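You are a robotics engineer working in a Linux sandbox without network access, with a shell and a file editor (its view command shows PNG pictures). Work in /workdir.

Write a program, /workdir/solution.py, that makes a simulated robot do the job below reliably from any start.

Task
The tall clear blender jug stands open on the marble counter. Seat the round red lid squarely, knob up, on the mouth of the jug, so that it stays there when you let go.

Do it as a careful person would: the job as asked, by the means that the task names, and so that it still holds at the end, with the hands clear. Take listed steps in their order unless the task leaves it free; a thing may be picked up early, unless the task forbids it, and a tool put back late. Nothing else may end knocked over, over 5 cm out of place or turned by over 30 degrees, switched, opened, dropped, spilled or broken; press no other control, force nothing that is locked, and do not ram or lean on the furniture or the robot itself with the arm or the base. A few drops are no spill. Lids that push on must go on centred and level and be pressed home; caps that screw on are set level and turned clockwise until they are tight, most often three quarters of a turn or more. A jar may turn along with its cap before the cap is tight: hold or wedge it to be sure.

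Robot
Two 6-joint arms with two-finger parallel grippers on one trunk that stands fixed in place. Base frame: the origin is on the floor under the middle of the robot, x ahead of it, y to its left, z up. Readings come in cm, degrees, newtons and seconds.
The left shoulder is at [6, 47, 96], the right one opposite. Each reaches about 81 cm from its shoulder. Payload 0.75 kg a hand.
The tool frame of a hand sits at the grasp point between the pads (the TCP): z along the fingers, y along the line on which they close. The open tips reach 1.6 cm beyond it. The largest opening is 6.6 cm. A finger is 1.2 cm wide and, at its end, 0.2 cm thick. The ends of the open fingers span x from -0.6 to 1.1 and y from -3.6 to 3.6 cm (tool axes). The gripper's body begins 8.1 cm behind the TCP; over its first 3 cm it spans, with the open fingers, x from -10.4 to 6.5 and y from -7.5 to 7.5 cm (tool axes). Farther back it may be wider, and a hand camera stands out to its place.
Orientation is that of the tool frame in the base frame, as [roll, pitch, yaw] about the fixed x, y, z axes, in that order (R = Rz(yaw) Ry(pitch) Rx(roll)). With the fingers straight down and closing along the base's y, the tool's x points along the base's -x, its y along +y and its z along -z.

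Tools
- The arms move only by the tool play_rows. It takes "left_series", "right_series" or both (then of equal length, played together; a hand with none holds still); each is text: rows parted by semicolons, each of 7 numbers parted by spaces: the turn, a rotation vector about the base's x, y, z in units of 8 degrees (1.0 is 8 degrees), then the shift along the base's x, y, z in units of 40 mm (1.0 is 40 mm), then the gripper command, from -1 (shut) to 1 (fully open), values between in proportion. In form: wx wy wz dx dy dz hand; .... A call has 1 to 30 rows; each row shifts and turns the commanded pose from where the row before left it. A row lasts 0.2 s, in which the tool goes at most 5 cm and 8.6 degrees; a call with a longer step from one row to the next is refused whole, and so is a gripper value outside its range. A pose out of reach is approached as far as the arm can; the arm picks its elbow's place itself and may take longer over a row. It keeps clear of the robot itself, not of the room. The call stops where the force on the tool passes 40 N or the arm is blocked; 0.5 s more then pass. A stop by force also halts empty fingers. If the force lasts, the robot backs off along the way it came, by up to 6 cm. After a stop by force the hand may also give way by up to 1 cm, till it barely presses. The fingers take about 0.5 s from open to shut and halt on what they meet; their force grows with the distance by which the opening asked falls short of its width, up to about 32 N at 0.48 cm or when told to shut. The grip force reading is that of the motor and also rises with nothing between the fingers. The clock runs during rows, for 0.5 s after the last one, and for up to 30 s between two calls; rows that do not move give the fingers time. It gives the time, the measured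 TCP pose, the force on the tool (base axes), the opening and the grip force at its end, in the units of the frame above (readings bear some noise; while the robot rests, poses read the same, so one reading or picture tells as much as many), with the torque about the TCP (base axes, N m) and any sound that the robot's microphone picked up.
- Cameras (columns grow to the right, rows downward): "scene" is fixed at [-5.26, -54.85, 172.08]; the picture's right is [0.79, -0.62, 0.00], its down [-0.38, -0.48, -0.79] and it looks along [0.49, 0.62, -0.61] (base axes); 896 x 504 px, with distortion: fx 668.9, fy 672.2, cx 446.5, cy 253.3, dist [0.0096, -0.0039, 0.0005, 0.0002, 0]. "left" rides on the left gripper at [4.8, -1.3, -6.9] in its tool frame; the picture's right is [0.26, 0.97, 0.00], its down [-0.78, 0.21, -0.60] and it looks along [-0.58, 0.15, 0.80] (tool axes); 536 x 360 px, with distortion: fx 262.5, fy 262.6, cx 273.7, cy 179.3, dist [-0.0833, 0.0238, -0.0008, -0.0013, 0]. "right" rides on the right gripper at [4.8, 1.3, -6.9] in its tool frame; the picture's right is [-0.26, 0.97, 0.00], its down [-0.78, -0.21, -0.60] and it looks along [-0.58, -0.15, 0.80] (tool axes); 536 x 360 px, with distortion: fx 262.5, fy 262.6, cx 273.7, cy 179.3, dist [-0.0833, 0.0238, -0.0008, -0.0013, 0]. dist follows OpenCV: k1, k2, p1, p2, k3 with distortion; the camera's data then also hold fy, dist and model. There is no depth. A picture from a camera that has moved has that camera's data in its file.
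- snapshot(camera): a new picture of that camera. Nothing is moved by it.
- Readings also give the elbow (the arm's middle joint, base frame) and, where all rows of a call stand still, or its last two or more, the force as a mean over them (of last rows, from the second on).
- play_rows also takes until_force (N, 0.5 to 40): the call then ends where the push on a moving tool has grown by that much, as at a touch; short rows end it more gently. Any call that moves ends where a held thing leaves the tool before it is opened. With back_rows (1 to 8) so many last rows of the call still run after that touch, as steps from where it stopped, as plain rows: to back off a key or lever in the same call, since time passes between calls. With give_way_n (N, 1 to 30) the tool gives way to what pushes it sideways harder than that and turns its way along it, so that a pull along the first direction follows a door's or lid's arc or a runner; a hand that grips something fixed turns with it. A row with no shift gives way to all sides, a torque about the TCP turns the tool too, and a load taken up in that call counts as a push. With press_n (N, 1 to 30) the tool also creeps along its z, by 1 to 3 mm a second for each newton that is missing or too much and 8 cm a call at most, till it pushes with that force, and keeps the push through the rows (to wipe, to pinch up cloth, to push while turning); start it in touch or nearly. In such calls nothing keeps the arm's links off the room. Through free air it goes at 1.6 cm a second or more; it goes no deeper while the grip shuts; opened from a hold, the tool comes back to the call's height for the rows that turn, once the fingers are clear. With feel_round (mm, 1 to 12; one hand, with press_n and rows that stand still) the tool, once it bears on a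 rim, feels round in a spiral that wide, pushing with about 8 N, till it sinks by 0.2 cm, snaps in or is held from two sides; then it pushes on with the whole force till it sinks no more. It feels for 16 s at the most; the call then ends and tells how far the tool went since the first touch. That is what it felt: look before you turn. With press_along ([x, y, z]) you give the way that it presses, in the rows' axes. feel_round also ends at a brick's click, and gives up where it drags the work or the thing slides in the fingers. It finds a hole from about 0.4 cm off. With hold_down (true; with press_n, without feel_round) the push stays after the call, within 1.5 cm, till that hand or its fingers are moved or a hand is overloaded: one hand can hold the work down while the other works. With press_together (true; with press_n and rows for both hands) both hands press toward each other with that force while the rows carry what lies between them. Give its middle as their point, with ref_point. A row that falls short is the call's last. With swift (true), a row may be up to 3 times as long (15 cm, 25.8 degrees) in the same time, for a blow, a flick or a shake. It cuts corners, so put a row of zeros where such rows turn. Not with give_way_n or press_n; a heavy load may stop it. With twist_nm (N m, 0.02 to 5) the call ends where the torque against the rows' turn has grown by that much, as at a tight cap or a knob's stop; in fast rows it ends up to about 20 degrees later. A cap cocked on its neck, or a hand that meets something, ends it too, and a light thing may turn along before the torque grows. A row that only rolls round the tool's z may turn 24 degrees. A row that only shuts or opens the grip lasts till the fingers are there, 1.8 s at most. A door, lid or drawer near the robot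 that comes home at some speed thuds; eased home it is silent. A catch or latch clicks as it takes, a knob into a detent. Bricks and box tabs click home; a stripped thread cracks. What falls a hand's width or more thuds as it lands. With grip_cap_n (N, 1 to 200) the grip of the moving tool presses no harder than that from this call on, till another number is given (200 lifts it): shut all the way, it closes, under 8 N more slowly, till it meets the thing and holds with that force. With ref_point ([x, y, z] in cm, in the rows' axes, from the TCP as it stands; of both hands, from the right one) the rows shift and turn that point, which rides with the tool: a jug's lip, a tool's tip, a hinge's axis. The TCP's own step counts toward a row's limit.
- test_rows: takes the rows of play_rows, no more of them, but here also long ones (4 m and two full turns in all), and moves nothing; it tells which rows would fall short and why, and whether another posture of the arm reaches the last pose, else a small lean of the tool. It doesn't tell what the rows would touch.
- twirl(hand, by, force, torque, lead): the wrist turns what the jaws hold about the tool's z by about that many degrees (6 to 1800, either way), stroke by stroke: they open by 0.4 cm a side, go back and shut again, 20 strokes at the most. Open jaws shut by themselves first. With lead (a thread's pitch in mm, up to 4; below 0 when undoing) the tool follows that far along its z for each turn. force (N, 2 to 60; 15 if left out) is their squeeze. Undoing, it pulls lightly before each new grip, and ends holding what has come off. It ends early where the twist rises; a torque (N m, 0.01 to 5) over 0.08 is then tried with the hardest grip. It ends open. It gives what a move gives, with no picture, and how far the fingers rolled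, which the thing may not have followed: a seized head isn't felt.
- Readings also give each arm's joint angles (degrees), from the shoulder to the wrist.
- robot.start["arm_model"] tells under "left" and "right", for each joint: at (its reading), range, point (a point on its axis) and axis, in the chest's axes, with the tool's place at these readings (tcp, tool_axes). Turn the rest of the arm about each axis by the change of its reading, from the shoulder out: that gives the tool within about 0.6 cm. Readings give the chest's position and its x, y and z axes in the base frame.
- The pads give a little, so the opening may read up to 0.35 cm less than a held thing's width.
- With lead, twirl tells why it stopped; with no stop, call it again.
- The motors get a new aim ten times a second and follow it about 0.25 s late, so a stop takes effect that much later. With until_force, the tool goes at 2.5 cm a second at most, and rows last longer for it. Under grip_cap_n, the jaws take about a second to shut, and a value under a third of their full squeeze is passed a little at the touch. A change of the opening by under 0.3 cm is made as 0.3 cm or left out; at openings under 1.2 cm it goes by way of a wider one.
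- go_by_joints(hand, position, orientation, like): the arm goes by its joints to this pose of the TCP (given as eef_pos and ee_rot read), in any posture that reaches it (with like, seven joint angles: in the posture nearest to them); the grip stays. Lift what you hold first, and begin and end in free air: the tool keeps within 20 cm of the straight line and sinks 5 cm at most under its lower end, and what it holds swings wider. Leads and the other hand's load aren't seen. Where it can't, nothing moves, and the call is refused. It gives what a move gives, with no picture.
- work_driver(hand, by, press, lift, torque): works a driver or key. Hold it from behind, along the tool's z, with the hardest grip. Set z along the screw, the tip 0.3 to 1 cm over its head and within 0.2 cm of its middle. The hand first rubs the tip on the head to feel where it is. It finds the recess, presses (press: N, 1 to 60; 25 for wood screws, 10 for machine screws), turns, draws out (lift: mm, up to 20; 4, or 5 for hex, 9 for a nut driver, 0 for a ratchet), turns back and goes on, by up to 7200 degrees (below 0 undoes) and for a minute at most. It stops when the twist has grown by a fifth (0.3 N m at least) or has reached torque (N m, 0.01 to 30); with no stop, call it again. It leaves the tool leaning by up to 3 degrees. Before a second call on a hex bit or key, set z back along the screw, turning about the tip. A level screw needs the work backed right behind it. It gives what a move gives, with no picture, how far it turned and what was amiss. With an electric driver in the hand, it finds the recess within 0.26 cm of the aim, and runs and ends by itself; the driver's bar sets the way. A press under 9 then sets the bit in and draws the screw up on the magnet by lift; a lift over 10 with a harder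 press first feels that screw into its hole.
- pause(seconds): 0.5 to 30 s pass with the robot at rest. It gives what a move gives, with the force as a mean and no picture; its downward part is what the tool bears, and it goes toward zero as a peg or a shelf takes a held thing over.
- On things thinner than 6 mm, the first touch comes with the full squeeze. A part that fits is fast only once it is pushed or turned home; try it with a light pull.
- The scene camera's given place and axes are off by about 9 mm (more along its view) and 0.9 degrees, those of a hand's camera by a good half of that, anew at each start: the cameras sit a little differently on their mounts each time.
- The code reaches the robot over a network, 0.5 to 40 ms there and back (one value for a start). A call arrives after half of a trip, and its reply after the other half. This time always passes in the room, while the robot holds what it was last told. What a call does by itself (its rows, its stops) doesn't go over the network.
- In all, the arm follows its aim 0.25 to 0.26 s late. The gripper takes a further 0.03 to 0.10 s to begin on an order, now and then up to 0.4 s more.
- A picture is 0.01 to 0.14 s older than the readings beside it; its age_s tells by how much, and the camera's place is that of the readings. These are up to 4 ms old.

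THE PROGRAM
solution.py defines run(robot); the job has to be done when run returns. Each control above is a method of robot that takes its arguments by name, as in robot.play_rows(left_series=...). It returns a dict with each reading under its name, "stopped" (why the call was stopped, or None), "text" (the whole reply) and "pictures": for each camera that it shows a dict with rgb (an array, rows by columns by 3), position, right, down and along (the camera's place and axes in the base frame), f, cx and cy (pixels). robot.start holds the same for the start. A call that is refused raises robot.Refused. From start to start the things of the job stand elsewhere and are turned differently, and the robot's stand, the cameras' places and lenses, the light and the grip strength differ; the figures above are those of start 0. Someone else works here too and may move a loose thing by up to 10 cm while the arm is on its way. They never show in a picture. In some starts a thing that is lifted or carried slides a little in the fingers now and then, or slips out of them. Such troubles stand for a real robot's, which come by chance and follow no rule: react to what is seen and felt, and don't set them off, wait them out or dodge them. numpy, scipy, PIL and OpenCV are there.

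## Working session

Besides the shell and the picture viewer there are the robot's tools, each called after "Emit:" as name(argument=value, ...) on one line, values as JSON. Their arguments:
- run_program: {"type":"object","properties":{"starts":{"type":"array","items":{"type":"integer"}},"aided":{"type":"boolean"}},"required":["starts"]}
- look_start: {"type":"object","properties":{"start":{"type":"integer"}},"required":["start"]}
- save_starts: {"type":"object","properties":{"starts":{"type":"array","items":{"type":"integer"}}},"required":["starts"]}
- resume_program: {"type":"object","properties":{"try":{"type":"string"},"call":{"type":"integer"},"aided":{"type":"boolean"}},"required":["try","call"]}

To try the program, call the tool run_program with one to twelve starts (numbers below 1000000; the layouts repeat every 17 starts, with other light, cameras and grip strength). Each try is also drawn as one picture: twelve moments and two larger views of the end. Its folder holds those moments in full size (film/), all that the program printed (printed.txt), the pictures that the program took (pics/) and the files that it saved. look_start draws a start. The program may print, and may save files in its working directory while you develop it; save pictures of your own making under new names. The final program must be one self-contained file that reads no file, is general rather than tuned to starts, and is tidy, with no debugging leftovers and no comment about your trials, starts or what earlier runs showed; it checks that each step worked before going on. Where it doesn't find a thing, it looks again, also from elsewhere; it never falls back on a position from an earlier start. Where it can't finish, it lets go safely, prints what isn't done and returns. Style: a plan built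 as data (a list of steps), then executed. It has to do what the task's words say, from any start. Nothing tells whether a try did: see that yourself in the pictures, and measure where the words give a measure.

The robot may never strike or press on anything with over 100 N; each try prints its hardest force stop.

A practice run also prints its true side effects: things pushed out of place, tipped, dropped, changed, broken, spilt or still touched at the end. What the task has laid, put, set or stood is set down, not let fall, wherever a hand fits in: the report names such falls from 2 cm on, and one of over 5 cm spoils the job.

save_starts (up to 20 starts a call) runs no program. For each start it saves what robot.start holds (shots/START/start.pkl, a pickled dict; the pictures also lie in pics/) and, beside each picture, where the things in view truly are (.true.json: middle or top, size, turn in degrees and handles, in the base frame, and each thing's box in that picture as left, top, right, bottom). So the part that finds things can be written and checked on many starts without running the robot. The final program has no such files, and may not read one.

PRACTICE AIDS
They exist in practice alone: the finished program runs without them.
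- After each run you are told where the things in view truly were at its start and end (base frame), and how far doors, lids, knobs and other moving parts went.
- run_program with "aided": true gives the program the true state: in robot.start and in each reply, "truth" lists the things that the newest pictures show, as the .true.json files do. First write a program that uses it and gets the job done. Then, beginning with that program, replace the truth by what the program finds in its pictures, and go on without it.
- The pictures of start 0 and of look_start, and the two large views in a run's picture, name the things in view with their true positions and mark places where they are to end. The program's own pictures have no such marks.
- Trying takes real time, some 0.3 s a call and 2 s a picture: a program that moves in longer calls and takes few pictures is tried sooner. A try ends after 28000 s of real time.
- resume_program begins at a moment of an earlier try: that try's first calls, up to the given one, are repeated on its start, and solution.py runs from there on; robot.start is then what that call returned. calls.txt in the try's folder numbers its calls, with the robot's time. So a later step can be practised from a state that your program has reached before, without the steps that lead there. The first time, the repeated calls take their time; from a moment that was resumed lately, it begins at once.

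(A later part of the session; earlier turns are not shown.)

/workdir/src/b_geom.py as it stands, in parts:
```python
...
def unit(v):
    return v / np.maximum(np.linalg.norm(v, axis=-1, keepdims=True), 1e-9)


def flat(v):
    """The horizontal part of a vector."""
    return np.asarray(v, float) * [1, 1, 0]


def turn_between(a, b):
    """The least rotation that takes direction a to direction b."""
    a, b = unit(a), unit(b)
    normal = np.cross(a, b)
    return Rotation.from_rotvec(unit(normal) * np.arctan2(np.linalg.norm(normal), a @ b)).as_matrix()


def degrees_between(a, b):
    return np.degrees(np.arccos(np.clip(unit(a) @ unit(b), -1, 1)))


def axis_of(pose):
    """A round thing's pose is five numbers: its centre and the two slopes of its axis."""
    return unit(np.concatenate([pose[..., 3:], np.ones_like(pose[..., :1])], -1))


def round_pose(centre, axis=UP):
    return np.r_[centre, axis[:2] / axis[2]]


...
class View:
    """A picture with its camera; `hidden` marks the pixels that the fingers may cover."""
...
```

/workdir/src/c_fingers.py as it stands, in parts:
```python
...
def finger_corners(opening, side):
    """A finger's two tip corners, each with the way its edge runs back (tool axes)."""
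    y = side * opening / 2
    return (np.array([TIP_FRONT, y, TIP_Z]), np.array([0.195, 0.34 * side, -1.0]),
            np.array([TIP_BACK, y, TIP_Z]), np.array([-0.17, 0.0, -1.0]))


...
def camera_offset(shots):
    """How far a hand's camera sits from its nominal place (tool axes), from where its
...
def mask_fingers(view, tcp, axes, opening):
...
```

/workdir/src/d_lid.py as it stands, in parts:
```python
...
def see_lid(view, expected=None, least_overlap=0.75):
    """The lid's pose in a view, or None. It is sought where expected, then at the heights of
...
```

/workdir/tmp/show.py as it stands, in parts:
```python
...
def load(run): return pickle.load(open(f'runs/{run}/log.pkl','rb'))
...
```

View /workdir/tmp/m.png

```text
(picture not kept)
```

```bash
cd /workdir && cat > src/f_arm.py <<'E'

# ------------------------------------------------------------------- the arms

class Setback(Exception):
    """A step did not work; the job is planned anew from how things now stand."""


def hand_axes(heading, tilt):
    """Tool axes for fingers that point along a heading, raised by `tilt` from straight down."""
    heading, tilt = np.radians([heading, tilt])
    z = np.array([np.sin(tilt) * np.cos(heading), np.sin(tilt) * np.sin(heading), -np.cos(tilt)])
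    y = np.array([-np.sin(heading), np.cos(heading), 0.0])
    return np.column_stack([np.cross(y, z), y, z])


class Arm:
    """One arm with its hand camera. The soft joints trail their commands, so every move is
    reckoned from the measured pose."""

    def __init__(self, robot, readings, name):
        self.robot, self.readings, self.name = robot, readings, name
        self.side = 1 if name == "left" else -1
        self.shoulder = np.array(readings["chest position"]) + robot.start["arm_model"][name]["point"][1]
        self.grip = OPEN
        self.camera_offset = np.zeros(3)
        self.heard_snap = False

    @property
    def tcp(self):
        return np.array(self.readings[self.name + "_eef_pos"], float)

    @property
    def axes(self):
        return Rotation.from_euler("xyz", self.readings[self.name + "_ee_rot"], degrees=True).as_matrix()

    @property
    def opening(self):
        return self.readings[self.name + "_opening"]

    @property
    def holding(self):
        return self.grip == SHUT and self.opening > 1.5 * KNOB_RADIUS

    @property
    def forward(self):
        return unit(flat(self.axes[:, 2]))

    def heading_to(self, point):
        return np.degrees(np.arctan2(*(point[:2] - self.shoulder[:2])[::-1]))

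    def stretch(self, position, axes):
        """The distance from the shoulder to the wrist with the hand at this pose."""
        return np.linalg.norm(position - WRIST_TO_TCP * axes[:, 2] - self.shoulder)

    def play(self, count, by=STILL, turn=STILL, **options):
        """Shift (cm) and turn (rotation vector, degrees) in equal rows; tells what stopped them."""
        row = " ".join(f"{v:.5f}" for v in (*(turn / 8 / count), *(by / 4 / count), self.grip))
        reply = self.robot.play_rows(**{self.name + "_series": ";".join([row] * count)}, **options)
        self.readings.update(reply)
        sounds = str(reply.get("heard"))
        self.heard_snap |= "snap" in sounds or "click" in sounds
        return reply["stopped"]

    def shift(self, by, turn=STILL, pace=1.5):
        """Go straight, by about `pace` cm a row at most."""
        count = int(max(np.linalg.norm(by) / pace, np.linalg.norm(turn) / (2 * pace))) + 1
        stopped = self.play(min(count, 30), by, turn)
        if stopped:
            raise Setback(f"the {self.name} arm {stopped}")

    def move(self, position, axes=None, pace=3.0):
        turn = STILL if axes is None else Rotation.from_matrix(axes @ self.axes.T).as_rotvec(degrees=True)
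        self.shift(position - self.tcp, turn, pace)

    def nudge(self, by, turn=STILL, tolerance=0.15, pace=1.5):
        """Shift the hand by this much as measured, making up for what the joints lag."""
        goal = self.tcp + by
        self.shift(by if np.linalg.norm(by) > 1 else 0.7 * by, turn, pace)
        for _ in range(5):
            miss = goal - self.tcp
            if np.linalg.norm(miss) < tolerance:
                break
            self.shift(0.6 * miss)

    def lower(self, by):
        """Sink the last few millimetres in small steps, holding to the line down to the goal."""
        goal = self.tcp + by
        for _ in range(int(-by[2] / 0.2) + 3):
            miss = goal - self.tcp
            if miss[2] > -0.05:
                break
            self.shift(0.7 * flat(miss) + max(miss[2], -0.2) * UP)

    def press(self, force, rows, by=STILL, turn=STILL):
        """Push straight down; tells whether the push was cut short."""
        return self.play(rows, by, turn, press_n=force, press_along=[0, 0, -1])

    def set_grip(self, grip):
        self.grip = grip
        self.play(3)

    def shot(self, picture=None):
        picture = picture or self.robot.snapshot(camera=self.name)["pictures"][self.name]
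        return View(picture), self.tcp, self.axes, self.opening

    def look(self):
        view, tcp, axes, opening = self.shot()
        view.origin = view.origin + axes @ self.camera_offset
        mask_fingers(view, tcp, axes, opening)
        return view
E
cat > src/g_job.py <<'E'

# -------------------------------------------------------------------- the job

def way_to_knob(arm, lid, back, clearance):
    """The shift that puts the pads `back` short of the knob's axis and the fingertips `clearance`
    over the lid's top. The resting lid tells which way is truly up."""
    level = turn_between(axis_of(lid), UP)
    axes = level @ arm.axes
    lowest = min((axes @ finger_corners(arm.opening, side)[0])[2] for side in (1, -1))
    top = level @ (lid[:3] + LID_THICKNESS * axis_of(lid) - arm.tcp)
    return top - flat(axes @ PAD) - back * unit(flat(axes[:, 2])) + (clearance - lowest) * UP


def rotation_to(a, b):
    return Rotation.from_matrix(turn_between(a, b)).as_rotvec(degrees=True)


class Job:
    """The steps of the job and what is known so far. The arm nearer to the jug places the lid,
    while the other one watches the rim from the side."""

    def __init__(self, robot):
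        self.robot = robot
        readings = dict(robot.start)
        self.arms = [Arm(robot, readings, name) for name in ("right", "left")]
        self.lid = self.jug = None      # where they stand, to within a few centimetres
        self.rim = None                 # the rim exactly, as the watching hand sees it
        self.in_hand = None             # the held lid's centre and axis in the tool's axes
        self.placer = self.watcher = None
        self.calibrated = False

    def nearest(self, point):
        return min(self.arms, key=lambda arm: np.linalg.norm(point[:2] - arm.shoulder[:2]))

    # ---- finding things

    def calibrate(self, arm):
        """Learn how the hand's camera sits from its view of the fingers, before two backdrops."""
        shots = [arm.shot(self.robot.start["pictures"][arm.name])]
        arm.move(np.array([16, 42 * arm.side, 116]))
        arm.move(np.array([15, 22 * arm.side, 106]), hand_axes(-10 * arm.side, 5))
        shots.append(arm.shot())
        arm.camera_offset = camera_offset(shots)
        self.rest(arm)

    def rest(self, arm):
        arm.move(np.array([12, 28 * arm.side, 114]), hand_axes(-30 * arm.side, 30))

    def views(self):
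        """Views of the counter from one place after another, each with whether a hand took it."""
        yield View(self.robot.snapshot(camera="scene")["pictures"]["scene"]), False
        for x, y, z, heading, tilt in LOOKOUTS:
            for arm in self.arms:
                arm.move(np.array([x, y * arm.side, z]), hand_axes(-heading * arm.side, tilt))
                view = arm.look()
                self.rest(arm)
                yield view, True

    def survey(self):
        self.lid = self.jug = None
        for view, by_hand in self.views():
            if self.lid is None:
                self.lid = see_lid(view, least_overlap=0.6)
            if self.lid is not None and abs(self.lid[2] - RIM_Z) < 6:
                self.jug = np.r_[self.lid[:2], RIM_Z]
            if self.jug is None:
                spread = np.array([22, 28, 3, 0.1, 0.1] if by_hand else [22, 28, 1.5, 0, 0])
                rim = see_jug(view, round_pose([44, 4, RIM_Z]), spread, 400000 if by_hand else 100000)
                self.jug = None if rim is None else at_height(view, rim, RIM_Z)
            if self.lid is not None and self.jug is not None:
                self.lid = round_pose([*self.lid[:2], min(SUPPORTS, key=lambda z: abs(z - self.lid[2]))])
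                return
        raise Setback(f"the {'lid' if self.lid is None else 'jug'} is nowhere in sight")

    def find_rim(self):
        """Measure the rim from where the watching hand stands."""
        view = self.watcher.look()
        rim = see_jug(view, round_pose(self.jug), np.array([12, 12, 3.5, 0.11, 0.11]), 200000)
        if rim is None:
            raise Setback("the jug is not where it was")
        self.rim = fit_rim(view, rim)
        self.jug = np.r_[self.rim[:2], RIM_Z]
        return view

    def watch_jug(self):
        """Post the watching hand so that the whole rim shows between its fingers."""
        arm = self.watcher
        for _ in range(4):
            axes = hand_axes(arm.heading_to(self.jug), WATCH_TILT)
            post = self.jug - axes @ (WATCH_SPOT * [1, arm.side, 1])
            while arm.stretch(post, axes) > EASY_STRETCH + 1.5:
                post = post - 0.5 * unit(flat(axes[:, 2]))
            arm.move(post, axes)
            aimed_at = self.jug
            self.find_rim()
            if np.linalg.norm(self.jug - aimed_at) < 2.5:
                return

    # ---- taking and carrying the lid

    def placing_axes(self, tilt):
        return hand_axes(self.placer.heading_to(self.jug), tilt)

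    def placing_tilt(self):
        """The fingers lean forward just as far as the reach to the jug calls for."""
        above = self.jug + 7.5 * UP
        within_reach = [tilt for tilt in range(44, STEEPEST_TILT, 2)
                        if self.placer.stretch(above, self.placing_axes(tilt)) < EASY_STRETCH]
        return min(within_reach, default=STEEPEST_TILT)

    def take_from_counter(self, arm):
        """The nearer the jug stands, the more the hand comes in from the other side."""
        room = abs(self.jug[1] - self.lid[1])
        self.take(arm, -arm.side * np.interp(room, [14, 19, 25], [32, 12, -3]), 40)

    def take_from_deck(self, arm):
        self.take(arm, -62 * arm.side, self.placing_tilt())

    def take(self, arm, heading, tilt):
        """Steer the open fingers round the knob by sight, shut them and lift."""
        lid, axes = self.lid, hand_axes(heading, tilt)
        arm.move(lid[:3] + 12 * UP - 16 * unit(flat(axes[:, 2])), axes)
        stage = 0
        for _ in range(24):
            before, lid = lid, see_lid(arm.look(), lid)
            if lid is None:
                raise Setback("the lid is not where it was")
            if stage >= 2 and np.linalg.norm(lid[:2] - before[:2]) > 1.5:
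                arm.nudge(3 * UP, tolerance=0.5)
                stage = 1
                continue
            back, clearance, tolerance = GRASP_STAGES[stage]
            if np.linalg.norm(way_to_knob(arm, lid, back, clearance) * [1, 1, 0.6]) < tolerance:
                stage += 1
                if stage == len(GRASP_STAGES):
                    break
                back, clearance, tolerance = GRASP_STAGES[stage]
            roll = np.degrees(axis_of(lid) @ arm.axes[:, 1]) if clearance > 1 else 0
            arm.nudge(way_to_knob(arm, lid, back, clearance), -roll * arm.forward, 0.6 * tolerance)
        else:
            raise Setback("the fingers do not get to the knob")
        arm.set_grip(SHUT)
        if arm.opening < 2 * KNOB_RADIUS - 0.2:
            arm.set_grip(OPEN)
            raise Setback("the knob is not squarely between the fingers")
        self.check_hold(arm, lid)
        arm.nudge(3.5 * UP, tolerance=1, pace=1)
        self.check_hold(arm)

    def held_lid(self, arm):
        centre, axis = self.in_hand
        return round_pose(arm.tcp + arm.axes @ centre, arm.axes @ axis)

    def check_hold(self, arm, expected=None):
        """See that the lid is still in the fingers, and how it sits there."""
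        lid = see_lid(arm.look(), self.held_lid(arm) if expected is None else expected) if arm.holding else None
        if lid is None:
            raise Setback("the lid has left the fingers")
        self.in_hand = (lid[:3] - arm.tcp) @ arm.axes, axis_of(lid) @ arm.axes

    def carry(self, arm, centre, heading=None):
        """Bring the held lid's centre to a place, keeping it level."""
        now = np.degrees(np.arctan2(arm.forward[1], arm.forward[0]))
        turn = STILL if heading is None else (heading - now) * UP
        offset = Rotation.from_rotvec(turn, degrees=True).apply(self.held_lid(arm)[:3] - arm.tcp)
        arm.shift(centre - offset - arm.tcp, turn, pace=2)
        self.check_hold(arm)

    def set_on_deck(self, arm):
        lid = self.held_lid(arm)[:3]
        spot = np.array([9, 2 * arm.side, DECK_Z])
        if lid[0] > spot[0] + 8:
            self.carry(arm, lid - 13 * arm.forward)
            self.carry(arm, np.r_[spot[:2], lid[2]], -60 * arm.side)
        self.carry(arm, spot + 5 * UP)
        for _ in range(6):
            height = arm.tcp[2]
            arm.press(3, 10)
            if height - arm.tcp[2] < 0.15:
                break
        self.lid = round_pose([*self.held_lid(arm)[:2], DECK_Z])
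        self.let_go(arm)
        if see_lid(arm.look(), self.lid) is None:
            raise Setback("the lid is not on the deck")
        arm.move(np.array([10, 14 * arm.side, 112]))

    def let_go(self, arm):
        arm.set_grip(OPEN)
        arm.nudge(4 * UP, tolerance=1)
        arm.shift(-9 * arm.forward)

    def bring_to_jug(self, arm):
        self.carry(arm, np.array([11, 9 * arm.side, RIM_Z + 5]))
        self.wait_by_jug(arm)

    def wait_by_jug(self, arm):
        """Hold the lid high and short of the jug, where it hides nothing of the rim."""
        heading = arm.heading_to(self.jug)
        self.carry(arm, self.jug + 8 * UP - 15 * unit(flat(self.jug - arm.shoulder)), heading)

    # ---- seating the lid

    def lid_over_rim(self, arm):
        """The lid's offset from the rim's centre and the turn that levels it, both from one picture."""
        view = self.watcher.look()
        lid = see_lid(view, self.held_lid(arm))
        if lid is None:
            raise Setback("the lid does not show over the jug")
        up = axis_of(self.rim)
        return turn_between(up, UP) @ (lid[:3] - self.rim[:3]), rotation_to(axis_of(lid), up)

    def come_over_jug(self, arm):
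        self.find_rim()
        self.carry(arm, self.jug + 7 * UP - 7 * arm.forward)

    def centre_over_rim(self, arm, aim, stages):
        for gap, tolerance in stages:
            for _ in range(6):
                offset, turn = self.lid_over_rim(arm)
                miss = aim + gap * UP - offset
                if np.linalg.norm(miss * [1, 1, 0.4]) < tolerance and np.linalg.norm(turn) < 1 + 2 * tolerance:
                    break
                pivot = np.cross(np.radians(turn), self.held_lid(arm)[:3] - arm.tcp)
                arm.nudge(miss - pivot, turn, tolerance=0.6 * tolerance)
        return aim - self.lid_over_rim(arm)[0]

    def press_home(self, arm):
        """Press ever harder until the lid snaps home, steering the hand back as the joints give."""
        start, axes = arm.tcp, arm.axes
        for force in PRESS_FORCES:
            turn = Rotation.from_matrix(axes @ arm.axes.T).as_rotvec(degrees=True)
            if arm.heard_snap or arm.press(force, 6, 0.7 * flat(start - arm.tcp), 0.7 * turn):
                break
        return arm.heard_snap

    def seat(self, arm):
        arm.heard_snap = False
        self.come_over_jug(arm)
        self.centre_over_rim(arm, STILL, [(3.5, 0.6)])
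        sight = unit(flat(self.rim[:3] - self.watcher.tcp))
        for along, across in AIMS:
            aim = along * sight + across * np.cross(UP, sight)
            arm.lower(self.centre_over_rim(arm, aim, [(1.0, 0.2)]) + 0.1 * UP)
            self.lid_over_rim(arm)
            if self.press_home(arm):
                return
            self.lid_over_rim(arm)
            arm.nudge(1.5 * UP, tolerance=0.4)
        raise Setback("the lid does not snap home")

    def confirm(self):
        lid = see_lid(self.watcher.look(), self.rim)
        if lid is None or np.linalg.norm(lid[:3] - self.rim[:3]) > 1 or degrees_between(axis_of(lid), axis_of(self.rim)) > 4:
            raise Setback("the lid does not sit squarely on the jug")

    def choose_hands(self):
        self.placer = self.nearest(self.jug)
        self.watcher = next(arm for arm in self.arms if arm is not self.placer)

    def plan(self):
        """The steps that are left, as (what it is for, step, its arguments)."""
        self.choose_hands()
        fetcher, placer, watcher = self.nearest(self.lid), self.placer, self.watcher
        steps = []
        if self.lid[2] != DECK_Z:
            steps += [("take the lid", self.take_from_counter, fetcher),
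                      ("set the lid where both arms reach it", self.set_on_deck, fetcher)]
        return steps + [("watch the jug's mouth", self.watch_jug),
                        ("take the lid", self.take_from_deck, placer),
                        ("bring the lid to the jug", self.bring_to_jug, placer),
                        ("seat the lid and press it home", self.seat, placer),
                        ("let go of the lid", self.let_go, placer),
                        ("check the lid", self.confirm),
                        ("clear the hands", self.rest, placer),
                        ("clear the hands", self.rest, watcher)]


def run(robot):
    job = Job(robot)
    for arm in job.arms:
        job.calibrate(arm)
    job.survey()
    try:
        for purpose, step, *arguments in job.plan():
            step(*arguments)
    except Setback as trouble:
        print("Could not", purpose, trouble)
E
cat >> src/e_jug.py <<'E'


def see_jug(view, expected, spread, count):
    pose, score = search_jug(view, expected, spread, count)
    return pose if score > 0.45 else None


def fit_rim(view, pose):
    return pose


def at_height(view, pose, height):
    """Where the line of sight to a thing comes to this height."""
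    sight = pose[:3] - view.origin
    return view.origin + sight * (height - view.origin[2]) / sight[2]
E
cat > src/a_head.py <<'E'
"""Seat the red lid on the blender jug."""
import cv2
import numpy as np
from scipy.ndimage import map_coordinates, maximum_filter
from scipy.optimize import least_squares, minimize
from scipy.spatial.transform import Rotation

UP, STILL = np.array([0.0, 0.0, 1.0]), np.zeros(3)
OPEN, SHUT = 1.0, -1.0

# Sizes and heights in cm.
COUNTER_Z, DECK_Z = 90.0, 83.3
LID_RADIUS, LID_THICKNESS = 6.87, 2.2
KNOB_RADIUS, KNOB_TOP = 2.3, 4.0
JUG_HEIGHT, RIM_RADIUS, TAPER = 20.5, 6.5, 0.1
RIM_Z = COUNTER_Z + JUG_HEIGHT
SUPPORTS = (COUNTER_Z, DECK_Z, RIM_Z)
DIRECTIONS, CHANCE = 16, 0.25

WRIST_TO_TCP, EASY_STRETCH, STEEPEST_TILT = 20.0, 56.5, 62
PAD = np.array([0.35, 0.0, 1.15])            # middle of the gripping pads (tool axes)
WATCH_TILT, WATCH_SPOT = 36, np.array([-8.0, 1.8, 15.5])
LOOKOUTS = ((16, 10, 128, 15, 28), (10, 4, 108, 40, 5), (20, 22, 130, 40, 25))
GRASP_STAGES = ((13, 7.5, 2.5), (5, 3.2, 0.6), (0, 1.1, 0.3), (0, 0.2, 0.22))
PRESS_FORCES = (4, 10, 16, 21, 26, 30)
AIMS = ((0, 0), (0, 0), (0.25, 0), (-0.25, 0), (0, 0.25), (0, -0.25))
E
cat > dbg.py <<'E'

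# ---- development only: record calls, pictures and truth
import pickle
_out=open('trace.txt','w')
def say(*a): print(*a,file=_out,flush=True)
class Spy:
    def __init__(s,robot):
        s.robot=robot; s.start=robot.start; s.Refused=robot.Refused; s.r=dict(robot.start); s.log=[]; s.T={}; s.tag=''; s.note(robot.start); s.n=0
    def note(s,r):
        for t in r.get('truth',[]): s.T[t['name']]=t
    @property
    def lid(s): return np.array(s.T['blender lid']['centre'])
    @property
    def jug(s):
        j=s.T['blender jug']; y=np.radians(j['yaw']); return np.array([*(np.array(j['centre'][:2])-1.95*np.array([-np.sin(y),np.cos(y)])),110.5])
    def play_rows(s,**k):
        r=s.robot.play_rows(**k); s.r=r; s.n+=1
        h='left' if 'left_series' in k else 'right'
        d=np.array([[float(v) for v in row.split()] for row in k[h+'_series'].split(';')])
        say('    #%d %.1f'%(s.n,r['t']),h[0],'by',(d[:,3:6].sum(0)*4).round(2),'at',r[h+'_eef_pos'],'p%.1f'%r[h+'_ee_rot'][1],'F',r[h+'_wrist_force'],'J',[int(r[h+'_joint angles'][i]) for i in (3,4,5)],'op',r[h+'_opening'],k.get('press_n',''),('STOP '+r['stopped']) if r['stopped'] else '',('HEARD '+r['heard']) if r.get('heard') else '')
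        return r
    def snapshot(s,camera):
        r=s.robot.snapshot(camera=camera); s.note(r); s.n+=1
        seen={t['name']:t for t in r.get('truth',[]) if 'blender' in t['name']}
        s.log.append(dict(tag=s.tag,cam=camera,pic=r['pictures'][camera],truth=seen,read={k:v for k,v in s.r.items() if k not in('pictures','truth','text','arm_model')}))
        say('  snap',len(s.log)-1,'#%d'%s.n,s.tag,camera,*([] if not seen else ['lid',s.lid,s.T['blender lid'].get('tilt'),'jug',s.jug[:2].round(2),s.T['blender jug'].get('tilt')]))
        return r
    def __getattr__(s,n): return getattr(s.robot,n)
def _tagged(name,show=None):
    f=getattr(Job,name)
    def g(self,*a,**k):
        old=self.robot.tag; self.robot.tag=name
        if show is None: say('STEP',name,*[x.name for x in a if isinstance(x,Arm)])
        try: r=f(self,*a,**k)
        except Setback as e: say('SETBACK in',name,e); raise
        finally: self.robot.tag=old
        if show: show(self,r,*a)
        return r
    setattr(Job,name,g)
def _hold(self,r,arm,*a):
    m=way_to_knob(arm,self.held_lid(arm),0,0); g=self.in_hand
    say('HOLD op',arm.opening,'miss',np.round([m@arm.forward,m@np.cross(UP,arm.forward),m[2]],2),'axis',np.degrees(np.arctan2(g[1][:2],-g[1][2])).round(1))
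def _over(self,r,*a):
    t=self.robot.lid-self.robot.jug-2*UP if self.robot.T else STILL
    say('OVER',r[0].round(2),'true',t.round(2),'turn',r[1].round(1))
for n in ('take','set_on_deck','watch_jug','bring_to_jug','seat','press_home','let_go','confirm'): _tagged(n)
_tagged('calibrate',lambda s,r,a:say(a.name,'offset',a.camera_offset.round(3)))
_tagged('survey',lambda s,r:say('SURVEY',s.lid[:3].round(1),s.jug.round(1)))
_tagged('find_rim',lambda s,r:say('RIM',s.rim[:3].round(2),np.degrees(s.rim[3:]).round(1)))
_tagged('check_hold',_hold); _tagged('lid_over_rim',_over)
_search=search_jug
def search_jug(*a):
    p,s=_search(*a); say('JUGSCORE %.2f'%s,p.round(2)); return p,s
_run=run
def run(robot):
    spy=Spy(robot)
    try: _run(spy)
    finally: pickle.dump(spy.log,open('log.pkl','wb'))
E
cat > x2.py <<'E'

# ---- data collection: extra posts, and centring by truth
def posts(self,tag):
    arm=self.watcher; old=self.robot.tag; self.robot.tag=tag
    for elev,tilt,dist in ((24,42,26),(42,26,25),(50,18,24)):
        axes=hand_axes(arm.heading_to(self.jug0),tilt); f=unit(flat(axes[:,2]))
        post=self.jug0+dist*(np.sin(np.radians(elev))*UP-np.cos(np.radians(elev))*f)-axes@[4.8,0,-6.9]+0.5*arm.side*np.cross(f,UP)
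        while arm.stretch(post,axes)>58: post=post-.5*f
        arm.move(post,axes); arm.look()
    self.robot.tag=old
_watch=Job.watch_jug
def watch_jug(self):
    _watch(self); self.jug0=self.jug; posts(self,'postA'); _watch(self)
Job.watch_jug=watch_jug
_lor=Job.lid_over_rim
def lid_over_rim(self,arm):
    o,t=_lor(self,arm); true=self.robot.lid-self.robot.jug-2*UP
    self.robot.seen=o
    return true,t
Job.lid_over_rim=lid_over_rim
_conf=Job.confirm
def confirm(self):
    self.rest(self.placer); _conf(self); posts(self,'postB'); print('end offset',(self.robot.lid-self.robot.jug).round(2),'snap',self.placer.heard_snap)
Job.confirm=confirm
E
cat > mk.sh <<'E'
#!/bin/sh
cat src/a_head.py src/b_geom.py src/c_fingers.py src/d_lid.py src/e_jug.py src/f_arm.py src/g_job.py "$@" > solution.py && python3 -m pyflakes solution.py 2>/dev/null; python3 -c "import ast;ast.parse(open('solution.py').read())"
E
chmod +x mk.sh; ./mk.sh dbg.py x2.py; python3 -c "
import solution as s, numpy as np
A=s.hand_axes(0,s.WATCH_TILT); c=-A@(s.WATCH_SPOT*[1,-1,1])+A@[4.8,1.3,-6.9]; print(c,np.linalg.norm(c),np.degrees(np.arctan2(c[2],-c[0])),-A@s.WATCH_SPOT)
d=(s.WATCH_SPOT*[1,-1,1]-[4.8,1.3,-6.9]); M=np.array([[-0.26, 0.97, 0.00],[-0.78, -0.21, -0.60],[-0.58, -0.15, 0.80]]); q=M@d; print(q[:2]/q[2]*262+[273,179])"; rm -f trace.txt
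```

```text
[-23.52180718   3.1         10.59832944] 25.98480325113123 24.255118703057782 [-15.58280737  -1.8          7.83748139]
[276.25863071 150.5250494 ]
```

```bash
cd /workdir && sed -i 's/^WATCH_TILT, WATCH_SPOT = .*/WATCH_TILT, WATCH_SPOT = 42, np.array([-6.6, 1.7, 16.3])/' src/a_head.py && cat > x2.py <<'E'

# ---- data collection: centring by truth, first touch off centre
AIMS=((0.55,0),(0,0),(0,0),(0,0),(0,0))
_lor=Job.lid_over_rim
def lid_over_rim(self,arm):
    o,t=_lor(self,arm); true=self.robot.lid-self.robot.jug-2*UP
    return true,t
Job.lid_over_rim=lid_over_rim
_conf=Job.confirm
def confirm(self):
    self.rest(self.placer); print('end offset',(self.robot.lid-self.robot.jug).round(2),'snap',self.placer.heard_snap); _conf(self)
Job.confirm=confirm
E
./mk.sh dbg.py x2.py
```

```text
(no output)
```

Emit:
run_program(starts=[20,10,8], aided=true)

```text
start 20: the program ran to its end; ended at 178 s after 179 calls; force stops 1, the hardest at 40 N; side effects: none; picture: runs/013_start20/film.png
truly, at the start (base frame, cm): blender lid middle [49.5, -14.4, 92.0], turned -151.0 degrees; blender jug middle [52.9, 3.0, 100.3], turned -90.0 degrees; wine bottle cap middle [50.5, -49.5, 121.1], turned -90.0 degrees; wine bottle middle [50.5, -49.5, 106.3], turned -90.0 degrees; kitchen roll middle [50.0, -37.0, 102.7], turned -90.0 degrees; wine cooler middle [50.5, -49.5, 99.5], turned -90.0 degrees; kitchen roll stand middle [50.0, -37.0, 106.7], turned -90.0 degrees; pale green towel middle [50.3, 41.5, 90.7], its own corners [[41.8, 63.2, 90.7], [41.8, 19.8, 90.7], [58.8, 19.9, 90.7], [58.7, 63.1, 90.7]], 100% lying open; white tray middle [50.3, 42.5, 91.3], turned -90.0 degrees; air fryer timer middle [64.7, -49.5, 114.0],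 turned to 0.0 degrees (shut 0.0, open 240.0); mini oven door middle [63.3, 41.2, 106.1], turned to 0.0 degrees (shut 0.0, open 80.0); sandwich press switch middle [66.0, 30.0, 119.1], turned to -0.0 degrees (shut 0.0, open 20.0); water box tap button middle [40.4, 80.5, 95.7], slid to -0.0 (shut 0.0, open 0.4); microwave start key middle [62.6, -24.8, 106.5], slid to -0.0 (shut 0.0, open 0.3); water box middle [50.0, 80.5, 104.5], turned -90.0 degrees; microwave stop key middle [62.6, -24.8, 102.5], slid to -0.0 (shut 0.0, open 0.3)
truly, at the end (base frame, cm): blender lid middle [51.0, 3.1, 112.5], turned -88.0 degrees; blender jug middle [52.9, 3.1, 100.3], turned -89.0 degrees; kitchen roll middle [50.0, -37.0, 102.7], turned -90.0 degrees; kitchen roll stand middle [50.0, -37.0, 106.7], turned -90.0 degrees
truly, parts that move: air fryer timer turns from 0 (shut) to 240 (open) degrees: 0 at the start, 0 to 0 on the way, 0 at the end; mini oven door turns from 0 (shut) to 80 (open) degrees: 0 at the start, 0 to 0 on the way, 0 at the end; sandwich press switch turns from 0 (shut) to 20 (open) degrees: -0 at the start, -0 to -0 on the way, -0 at the end; water box tap button slides from 0 (shut) to 4 (open) mm: -0 at the start, -0 to -0 on the way, -0 at the end; microwave start key slides from 0 (shut) to 3 (open) mm: -0 at the start, -0 to -0 on the way, -0 at the end; microwave stop key slides from 0 (shut) to 3 (open) mm: -0 at the start, -0 to -0 on the way, -0 at the end; mini oven heat dial turns from 0 (shut) to 250 (open) degrees: 0 at the start, 0 to 0 on the way, 0 at the end; mini oven mode dial turns from 0 (shut) to 120 (open) degrees: 0 at the start, 0 to 0 on the way, 0 at the end
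end offset [-0.05  0.    2.2 ] snap True

start 10: the program ran to its end; ended at 22 s after 12 calls; force stops 1, the hardest at 40 N; side effects: blender jug is still touched; picture: runs/013_start10/film.png
truly, at the start (base frame, cm): blender lid middle [36.3, -9.2, 92.0], turned -163.0 degrees; blender jug middle [34.7, 12.0, 100.3], turned -65.0 degrees; wine bottle cap middle [35.5, -44.5, 121.1], turned -90.0 degrees; wine bottle middle [35.5, -44.5, 106.3], turned -90.0 degrees; wine cooler middle [35.5, -44.5, 99.5], turned -90.0 degrees; air fryer timer middle [49.7, -44.5, 114.0], turned to 0.0 degrees (shut 0.0, open 240.0); kitchen roll middle [35.0, -32.0, 102.7], turned -90.0 degrees; mini oven door middle [48.3, 46.2, 106.1], turned to 0.0 degrees (shut 0.0, open 80.0); air fryer heat dial middle [49.7, -34.5, 114.0], turned to 0.0 degrees (shut 0.0, open 270.0); kitchen roll stand middle [35.0, -32.0, 106.7], turned -90.0 degrees; pale green towel middle [35.3, 46.5, 90.7], its own corners [[26.8, 68.2, 90.7], [26.8, 24.8, 90.7], [43.8, 24.9, 90.7], [43.7, 68.1, 90.7]], 100% lying open; white tray middle [35.3, 47.5, 91.3], turned -90.0 degrees; sandwich press lid middle [60.0, 42.5, 124.1], turned to -0.0 degrees (shut 0.0, open 48.0); wooden board middle [61.5, 42.5, 116.6], turned -90.0 degrees; sandwich press middle [60.5, 42.5, 119.7], turned -90.0 degrees; air fryer basket middle [56.4, -39.5, 97.8], slid to 0.0 (shut 0.0, open 19.0)
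truly, at the end (base frame, cm): blender lid middle [36.3, -9.2, 92.0], turned -163.0 degrees; blender jug middle [39.2, 10.6, 100.5], turned -54.0 degrees; mini oven mode dial middle [47.2, 25.7, 104.0], turned to 0.0 degrees (shut 0.0, open 120.0); microwave door middle [49.0, 0.9, 103.6], turned to -0.0 degrees (shut 0.0, open 92.0); mini oven heat dial middle [47.2, 25.7, 111.0], turned to 0.0 degrees (shut 0.0, open 250.0); mini oven timer middle [47.2, 25.7, 97.0], turned to 0.0 degrees (shut 0.0, open 240.0); microwave start key middle [47.7, -19.8, 106.5], slid to -0.0 (shut 0.0, open 0.3); sandwich press switch middle [51.0, 35.0, 119.1], turned to -0.0 degrees (shut 0.0, open 20.0); microwave stop key middle [47.7, -19.8, 102.5], slid to -0.0 (shut 0.0, open 0.3); kitchen roll middle [35.0, -32.0, 102.7], turned -90.0 degrees; microwave time dial middle [47.2, -19.8, 95.8], turned to 0.0 degrees (shut 0.0, open 300.0); mini oven door middle [48.3, 46.2, 106.1], turned to 0.0 degrees (shut 0.0, open 80.0); pale green towel middle [35.3, 46.5, 90.7], its own corners [[26.8, 68.2, 90.7], [26.8, 24.8, 90.7], [43.8, 24.9, 90.7], [43.7, 68.1, 90.7]], 100% lying open; white tray middle [35.3, 47.5, 91.3], turned -90.0 degrees; kitchen roll stand middle [35.0, -32.0, 106.7], turned -90.0 degrees; mini oven middle [63.2, 41.5, 103.0], turned -90.0 degrees
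truly, parts that move: air fryer timer turns from 0 (shut) to 240 (open) degrees: 0 at the start, 0 to 0 on the way, 0 at the end; mini oven door turns from 0 (shut) to 80 (open) degrees: 0 at the start, 0 to 0 on the way, 0 at the end; air fryer heat dial turns from 0 (shut) to 270 (open) degrees: 0 at the start, 0 to 0 on the way, 0 at the end; sandwich press lid turns from 0 (shut) to 48 (open) degrees: -0 at the start, -0 to -0 on the way, -0 at the end; air fryer basket slides from 0 (shut) to 190 (open) mm: 0 at the start, 0 to 0 on the way, 0 at the end; mini oven timer turns from 0 (shut) to 240 (open) degrees: 0 at the start, 0 to 0 on the way, 0 at the end; microwave start key slides from 0 (shut) to 3 (open) mm: -0 at the start, -0 to -0 on the way, -0 at the end; microwave stop key slides from 0 (shut) to 3 (open) mm: -0 at the start, -0 to -0 on the way, -0 at the end
Could not take the lid the left arm stopped in row 12 (left hand): the force on the tool passed its limit at 40 N (the readings are from after the stop); the commanded pose is now the measured one

start 8: the program ran to its end; ended at 107 s after 101 calls; force stops 0; side effects: blender lid is still touched; picture: runs/013_start8/film.png
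truly, at the start (base frame, cm): blender lid middle [50.8, -8.8, 92.0], turned -173.0 degrees; blender jug middle [50.2, 12.7, 100.3], turned 17.0 degrees; wine bottle cap middle [50.5, -39.5, 121.1], turned -90.0 degrees; wine bottle middle [50.5, -39.5, 106.3], turned -90.0 degrees; wine cooler middle [50.5, -39.5, 99.5], turned -90.0 degrees; kitchen roll middle [50.0, -27.0, 102.7], turned -90.0 degrees; pale green towel middle [50.3, 51.5, 90.7], its own corners [[41.8, 73.2, 90.7], [41.8, 29.8, 90.7], [58.8, 29.9, 90.7], [58.7, 73.1, 90.7]], 100% lying open; white tray middle [50.3, 52.5, 91.3], turned -90.0 degrees; kitchen roll stand middle [50.0, -27.0, 106.7], turned -90.0 degrees; mini oven door middle [63.3, 51.2, 106.1], turned to 0.0 degrees (shut 0.0, open 80.0); air fryer timer middle [64.7, -39.5, 114.0], turned to 0.0 degrees (shut 0.0, open 240.0); mini oven heat dial middle [62.2, 30.7, 111.0], turned to 0.0 degrees (shut 0.0, open 250.0); sandwich press switch middle [66.0, 40.0, 119.1], turned to -0.0 degrees (shut 0.0, open 20.0); mini oven mode dial middle [62.2, 30.7, 104.0], turned to 0.0 degrees (shut 0.0, open 120.0); air fryer heat dial middle [64.7, -29.5, 114.0], turned to 0.0 degrees (shut 0.0, open 270.0); mini oven timer middle [62.2, 30.7, 97.0], turned to 0.0 degrees (shut 0.0, open 240.0)
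truly, at the end (base frame, cm): blender lid middle [44.5, 16.1, 120.1], turned -94.0 degrees; blender jug middle [50.2, 12.7, 100.3], turned 17.0 degrees; mini oven heat dial middle [62.2, 30.7, 111.0], turned to 0.0 degrees (shut 0.0, open 250.0); microwave start key middle [62.6, -14.8, 106.5], slid to -0.0 (shut 0.0, open 0.3); microwave door middle [64.0, 5.9, 103.6], turned to 0.0 degrees (shut 0.0, open 92.0); mini oven mode dial middle [62.2, 30.7, 104.0], turned to 0.0 degrees (shut 0.0, open 120.0); microwave stop key middle [62.6, -14.8, 102.5], slid to -0.0 (shut 0.0, open 0.3); kitchen roll middle [50.0, -27.0, 102.7], turned -90.0 degrees; sandwich press switch middle [66.0, 40.0, 119.1], turned to -0.0 degrees (shut 0.0, open 20.0); microwave time dial middle [62.2, -14.8, 95.8], turned to 0.0 degrees (shut 0.0, open 300.0); mini oven timer middle [62.2, 30.7, 97.0], turned to 0.0 degrees (shut 0.0, open 240.0); kitchen roll stand middle [50.0, -27.0, 106.7], turned -90.0 degrees; air fryer heat dial middle [64.7, -29.5, 114.0], turned to 0.0 degrees (shut 0.0, open 270.0); round baking tray middle [79.0, -4.0, 117.8], turned -90.0 degrees; wine bottle middle [50.5, -39.5, 106.3], turned -90.0 degrees; jar of coarse salt middle [87.0, 16.0, 120.6], turned -90.0 degrees
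truly, parts that move: mini oven door turns from 0 (shut) to 80 (open) degrees: 0 at the start, 0 to 0 on the way, 0 at the end; air fryer timer turns from 0 (shut) to 240 (open) degrees: 0 at the start, 0 to 0 on the way, 0 at the end; mini oven heat dial turns from 0 (shut) to 250 (open) degrees: 0 at the start, 0 to 0 on the way, 0 at the end; sandwich press switch turns from 0 (shut) to 20 (open) degrees: -0 at the start, -0 to -0 on the way, -0 at the end; mini oven mode dial turns from 0 (shut) to 120 (open) degrees: 0 at the start, 0 to 0 on the way, 0 at the end; air fryer heat dial turns from 0 (shut) to 270 (open) degrees: 0 at the start, 0 to 0 on the way, 0 at the end; mini oven timer turns from 0 (shut) to 240 (open) degrees: 0 at the start, 0 to 0 on the way, 0 at the end; microwave stop key slides from 0 (shut) to 3 (open) mm: -0 at the start, -0 to -0 on the way, -0 at the end
Could not seat the lid and press it home the lid does not show over the jug
```

```bash
cd /workdir && cat runs/013_start10/trace.txt | cut -c1-170 | tail -12; echo ------; grep -v '^    #' runs/013_start8/trace.txt | grep -v ' take ' | cut -c1-150; echo -----; sed -n '/STEP seat/,$p' runs/013_start20/trace.txt | grep -v 'snap [0-9]' | grep -E 'OVER|RIM|STOP|HEARD|STEP|op [0-9.]+ [0-9]|HOLD' | cut -c1-170
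```

```text
left offset [ 0.525  0.202 -0.962]
  snap 2 #9 survey scene lid [36.3 -9.2 92. ] 0 jug [32.93 11.18] 0
JUGSCORE 0.49 [ 33.52  10.08 109.66   0.     0.  ]
SURVEY [ 70.3 -21.4  83.3] [ 32.8  11.1 110.5]
STEP watch_jug
    #10 17.4 r by [12.63 24.6   4.23] at [24.39, -3.17, 117.63] p41.3 F [-6.4, -14.4, -10.4] J [79, -1, 61] op 6.6   
  snap 3 #11 find_rim right lid [36.3 -9.2 92. ] 0 jug [32.93 11.18] 0
JUGSCORE 0.56 [ 3.3370e+01  1.1530e+01  1.1009e+02  1.0000e-02 -2.0000e-02]
RIM [ 33.37  11.53 110.09] [ 0.4 -1.4]
STEP take left
    #12 22.4 l by [ 50.78 -34.33 -18.64] at [34.13, 12.57, 105.1] p35.2 F [11.2, -12.6, 1.2] J [104, -5, 45] op 6.6  STOP stopped in row 12 (left hand): the force on the 
SETBACK in take the left arm stopped in row 12 (left hand): the force on the tool passed its limit at 40 N (the readings are from after the stop); the commanded pose is n
------
  snap 0 #3 calibrate right lid [50.8 -8.8 92. ] 0 jug [50.77 10.84] 0
right offset [ 0.675 -0.384 -0.372]
  snap 1 #7 calibrate left lid [50.8 -8.8 92. ] 0 jug [50.77 10.84] 0
left offset [-0.663  0.161  0.749]
  snap 2 #9 survey scene lid [50.8 -8.8 92. ] 0 jug [50.77 10.84] 0
JUGSCORE 0.62 [ 51.37   9.38 109.91   0.     0.  ]
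SURVEY [ 51.  -10.4  90. ] [ 50.7   9.8 110.5]
  snap 10 #44 check_hold right lid [50.9 -8.8 92. ] 0 jug [50.77 10.84] 0
HOLD op 4.64 miss [-0.08 -0.09 -0.32] axis [-36.9  -0.3]
  snap 11 #47 check_hold right lid [50.7 -8.8 94.6] 2 jug [50.77 10.84] 0
HOLD op 4.64 miss [-0.07 -0.05 -0.32] axis [-36.3  -0.3]
STEP set_on_deck right
  snap 12 #49 check_hold right lid [38.1 -8.9 96. ] 1 jug [50.77 10.84] 0
HOLD op 4.64 miss [-0.11 -0.03 -0.32] axis [-36.2  -0.2]
  snap 13 #51 check_hold right lid [ 9.2 -2.8 95.2] 0 jug [50.77 10.84] 0
HOLD op 4.64 miss [-0.13 -0.11 -0.31] axis [-36.7  -0.6]
  snap 14 #53 check_hold right lid [ 9.2 -2.5 91.6] 1 jug [50.77 10.84] 0
HOLD op 4.64 miss [-0.13 -0.15 -0.35] axis [-36.6  -0.7]
STEP let_go right
  snap 15 #64 set_on_deck right lid [ 9.5 -2.4 85.3] 0 jug [50.77 10.84] 0
STEP watch_jug
  snap 16 #67 find_rim right lid [ 9.5 -2.4 85.3] 0 jug [50.77 10.84] 0
JUGSCORE 0.66 [ 5.0570e+01  1.1770e+01  1.1092e+02 -1.0000e-01  3.0000e-02]
RIM [ 50.57  11.77 110.92] [-5.6  2. ]
  snap 24 #90 check_hold left lid [ 9.5 -2.4 85.3] 0 jug [50.77 10.84] 0
HOLD op 4.64 miss [-0.05  0.06 -0.21] axis [-43.1  -0.6]
  snap 25 #93 check_hold left lid [ 9.3 -2.5 88.1] 1 jug [50.77 10.84] 0
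HOLD op 4.64 miss [-0.03  0.07 -0.2 ] axis [-42.4  -0.5]
STEP bring_to_jug left
  snap 26 #95 check_hold left lid [  9.5   7.5 118.6] 1 jug [50.77 10.84] 0
HOLD op 4.64 miss [ 0.03  0.07 -0.13] axis [-42.8  -0.9]
  snap 27 #97 check_hold left lid [ 37.9  21.7 122.4] 4 jug [50.77 10.84] 0
HOLD op 4.64 miss [-0.04  0.11 -0.19] axis [-42.1  -0.7]
STEP seat left
  snap 28 #98 find_rim right lid [ 37.9  21.7 122.4] 4 jug [50.77 10.84] 0
JUGSCORE 0.65 [ 5.0500e+01  1.1640e+01  1.1092e+02 -9.0000e-02  4.0000e-02]
RIM [ 50.5   11.64 110.92] [-5.1  2. ]
  snap 29 #100 check_hold left lid [ 44.5  16.1 120.1] 4 jug [50.77 10.84] 0
HOLD op 4.64 miss [ 0.01  0.07 -0.2 ] axis [-41.9  -0.7]
  snap 30 #101 lid_over_rim right lid [ 44.5  16.1 120.1] 4 jug [50.77 10.84] 0
SETBACK in lid_over_rim the lid does not show over the jug
SETBACK in seat the lid does not show over the jug
-----
STEP seat left
RIM [ 50.92   2.28 109.87] [ 3.6 -2.7]
HOLD op 4.62 miss [ 0.37  0.02 -0.04] axis [-63.2  -1.1]
OVER [-3.88  4.88  5.85] true [-3.95  4.4   5.9 ] turn [-5.  -5.2  0.1]
OVER [-0.25  0.17  3.06] true [-0.45 -0.1   3.1 ] turn [-0.2 -0.6 -0. ]
OVER [-0.18  0.14  3.06] true [-0.35 -0.1   3.2 ] turn [-0.1 -0.5 -0. ]
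OVER [-0.18  0.13  3.07] true [-0.35 -0.1   3.2 ] turn [-0.1 -0.5 -0. ]
OVER [0.56 0.44 0.35] true [0.25 0.2  0.5 ] turn [-0.1  0.2  0. ]
OVER [0.77 0.67 1.21] true [0.45 0.4  1.4 ] turn [ 0.3 -0.  -0. ]
OVER [0.77 0.65 1.22] true [0.45 0.4  1.4 ] turn [ 0.3 -0.  -0. ]
OVER [ 0.7   0.48 -0.04] true [0.45 0.3  0.1 ] turn [ 0.2 -0.1 -0. ]
STEP press_home left
    #143 138.5 l by [0. 0. 0.] at [50.49, 4.82, 115.43] p66.7 F [12.5, -10.4, 12.3] J [77, 6, 21] op 4.62 4  
    #144 140.3 l by [-0.01  0.    0.  ] at [50.4, 4.94, 115.41] p67.6 F [9.8, -6.7, 10.4] J [79, 6, 19] op 4.62 10  
    #145 142.0 l by [ 0.05 -0.08  0.  ] at [50.23, 5.05, 115.43] p68.8 F [9.8, -8.4, 19.9] J [80, 8, 17] op 4.62 16  
    #146 143.7 l by [ 0.17 -0.16  0.  ] at [50.31, 5.13, 115.37] p68.9 F [3.3, -0.9, 20.0] J [81, 7, 16] op 4.62 21  
    #147 145.4 l by [ 0.11 -0.22  0.  ] at [50.32, 5.1, 115.32] p69.2 F [-2.7, 4.7, 22.0] J [81, 7, 16] op 4.62 26  
    #148 146.9 l by [ 0.1 -0.2  0. ] at [50.33, 5.05, 115.38] p69.5 F [3.0, -2.8, 3.1] J [81, 8, 16] op 4.62 30 STOP stopped in row 5 (left hand): the force on the tool p
OVER [ 0.57  0.49 -0.09] true [0.25 0.2  0.1 ] turn [ 0.7 -0.2 -0.1]
OVER [0.6  0.55 1.3 ] true [0.25 0.3  1.4 ] turn [ 0.7 -0.6 -0.1]
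OVER [0.48 0.33 0.95] true [0.15 0.   1.1 ] turn [-0.   0.7  0. ]
OVER [0.48 0.33 0.95] true [0.15 0.   1.1 ] turn [-0.   0.7  0. ]
OVER [0.23 0.22 0.03] true [-0.05  0.    0.2 ] turn [ 0.5  0.2 -0. ]
STEP press_home left
    #166 158.8 l by [0. 0. 0.] at [49.92, 4.76, 115.46] p70.2 F [12.6, -11.1, 11.1] J [81, 4, 15] op 4.62 4  
    #167 160.5 l by [ 0.01 -0.03  0.  ] at [49.8, 4.92, 115.42] p71.7 F [13.0, -12.7, 15.7] J [83, 4, 12] op 4.62 10  
    #168 162.2 l by [ 0.09 -0.14  0.  ] at [49.79, 5.04, 115.36] p72.4 F [10.0, -9.3, 18.4] J [84, 7, 10] op 4.62 16  
    #169 163.9 l by [ 0.1  -0.22  0.  ] at [49.78, 5.05, 115.28] p72.5 F [7.9, -4.4, 23.9] J [85, 3, 10] op 4.62 21  HEARD snap
STEP let_go left
STEP confirm
```

```bash
cd /workdir && python3 - <<'E'
import pickle,cv2,numpy as np
a=pickle.load(open('runs/013_start10/log.pkl','rb')); b=pickle.load(open('runs/013_start8/log.pkl','rb'))
i1=[e for e in a if e['cam']=='scene'][0]['pic']['rgb'][:,:,::-1]
i2=cv2.resize(b[-1]['pic']['rgb'][:,:,::-1],(750,504))
cv2.imwrite('tmp/m.png',np.hstack([i1,i2]))
E
```

```text
(no output)
```

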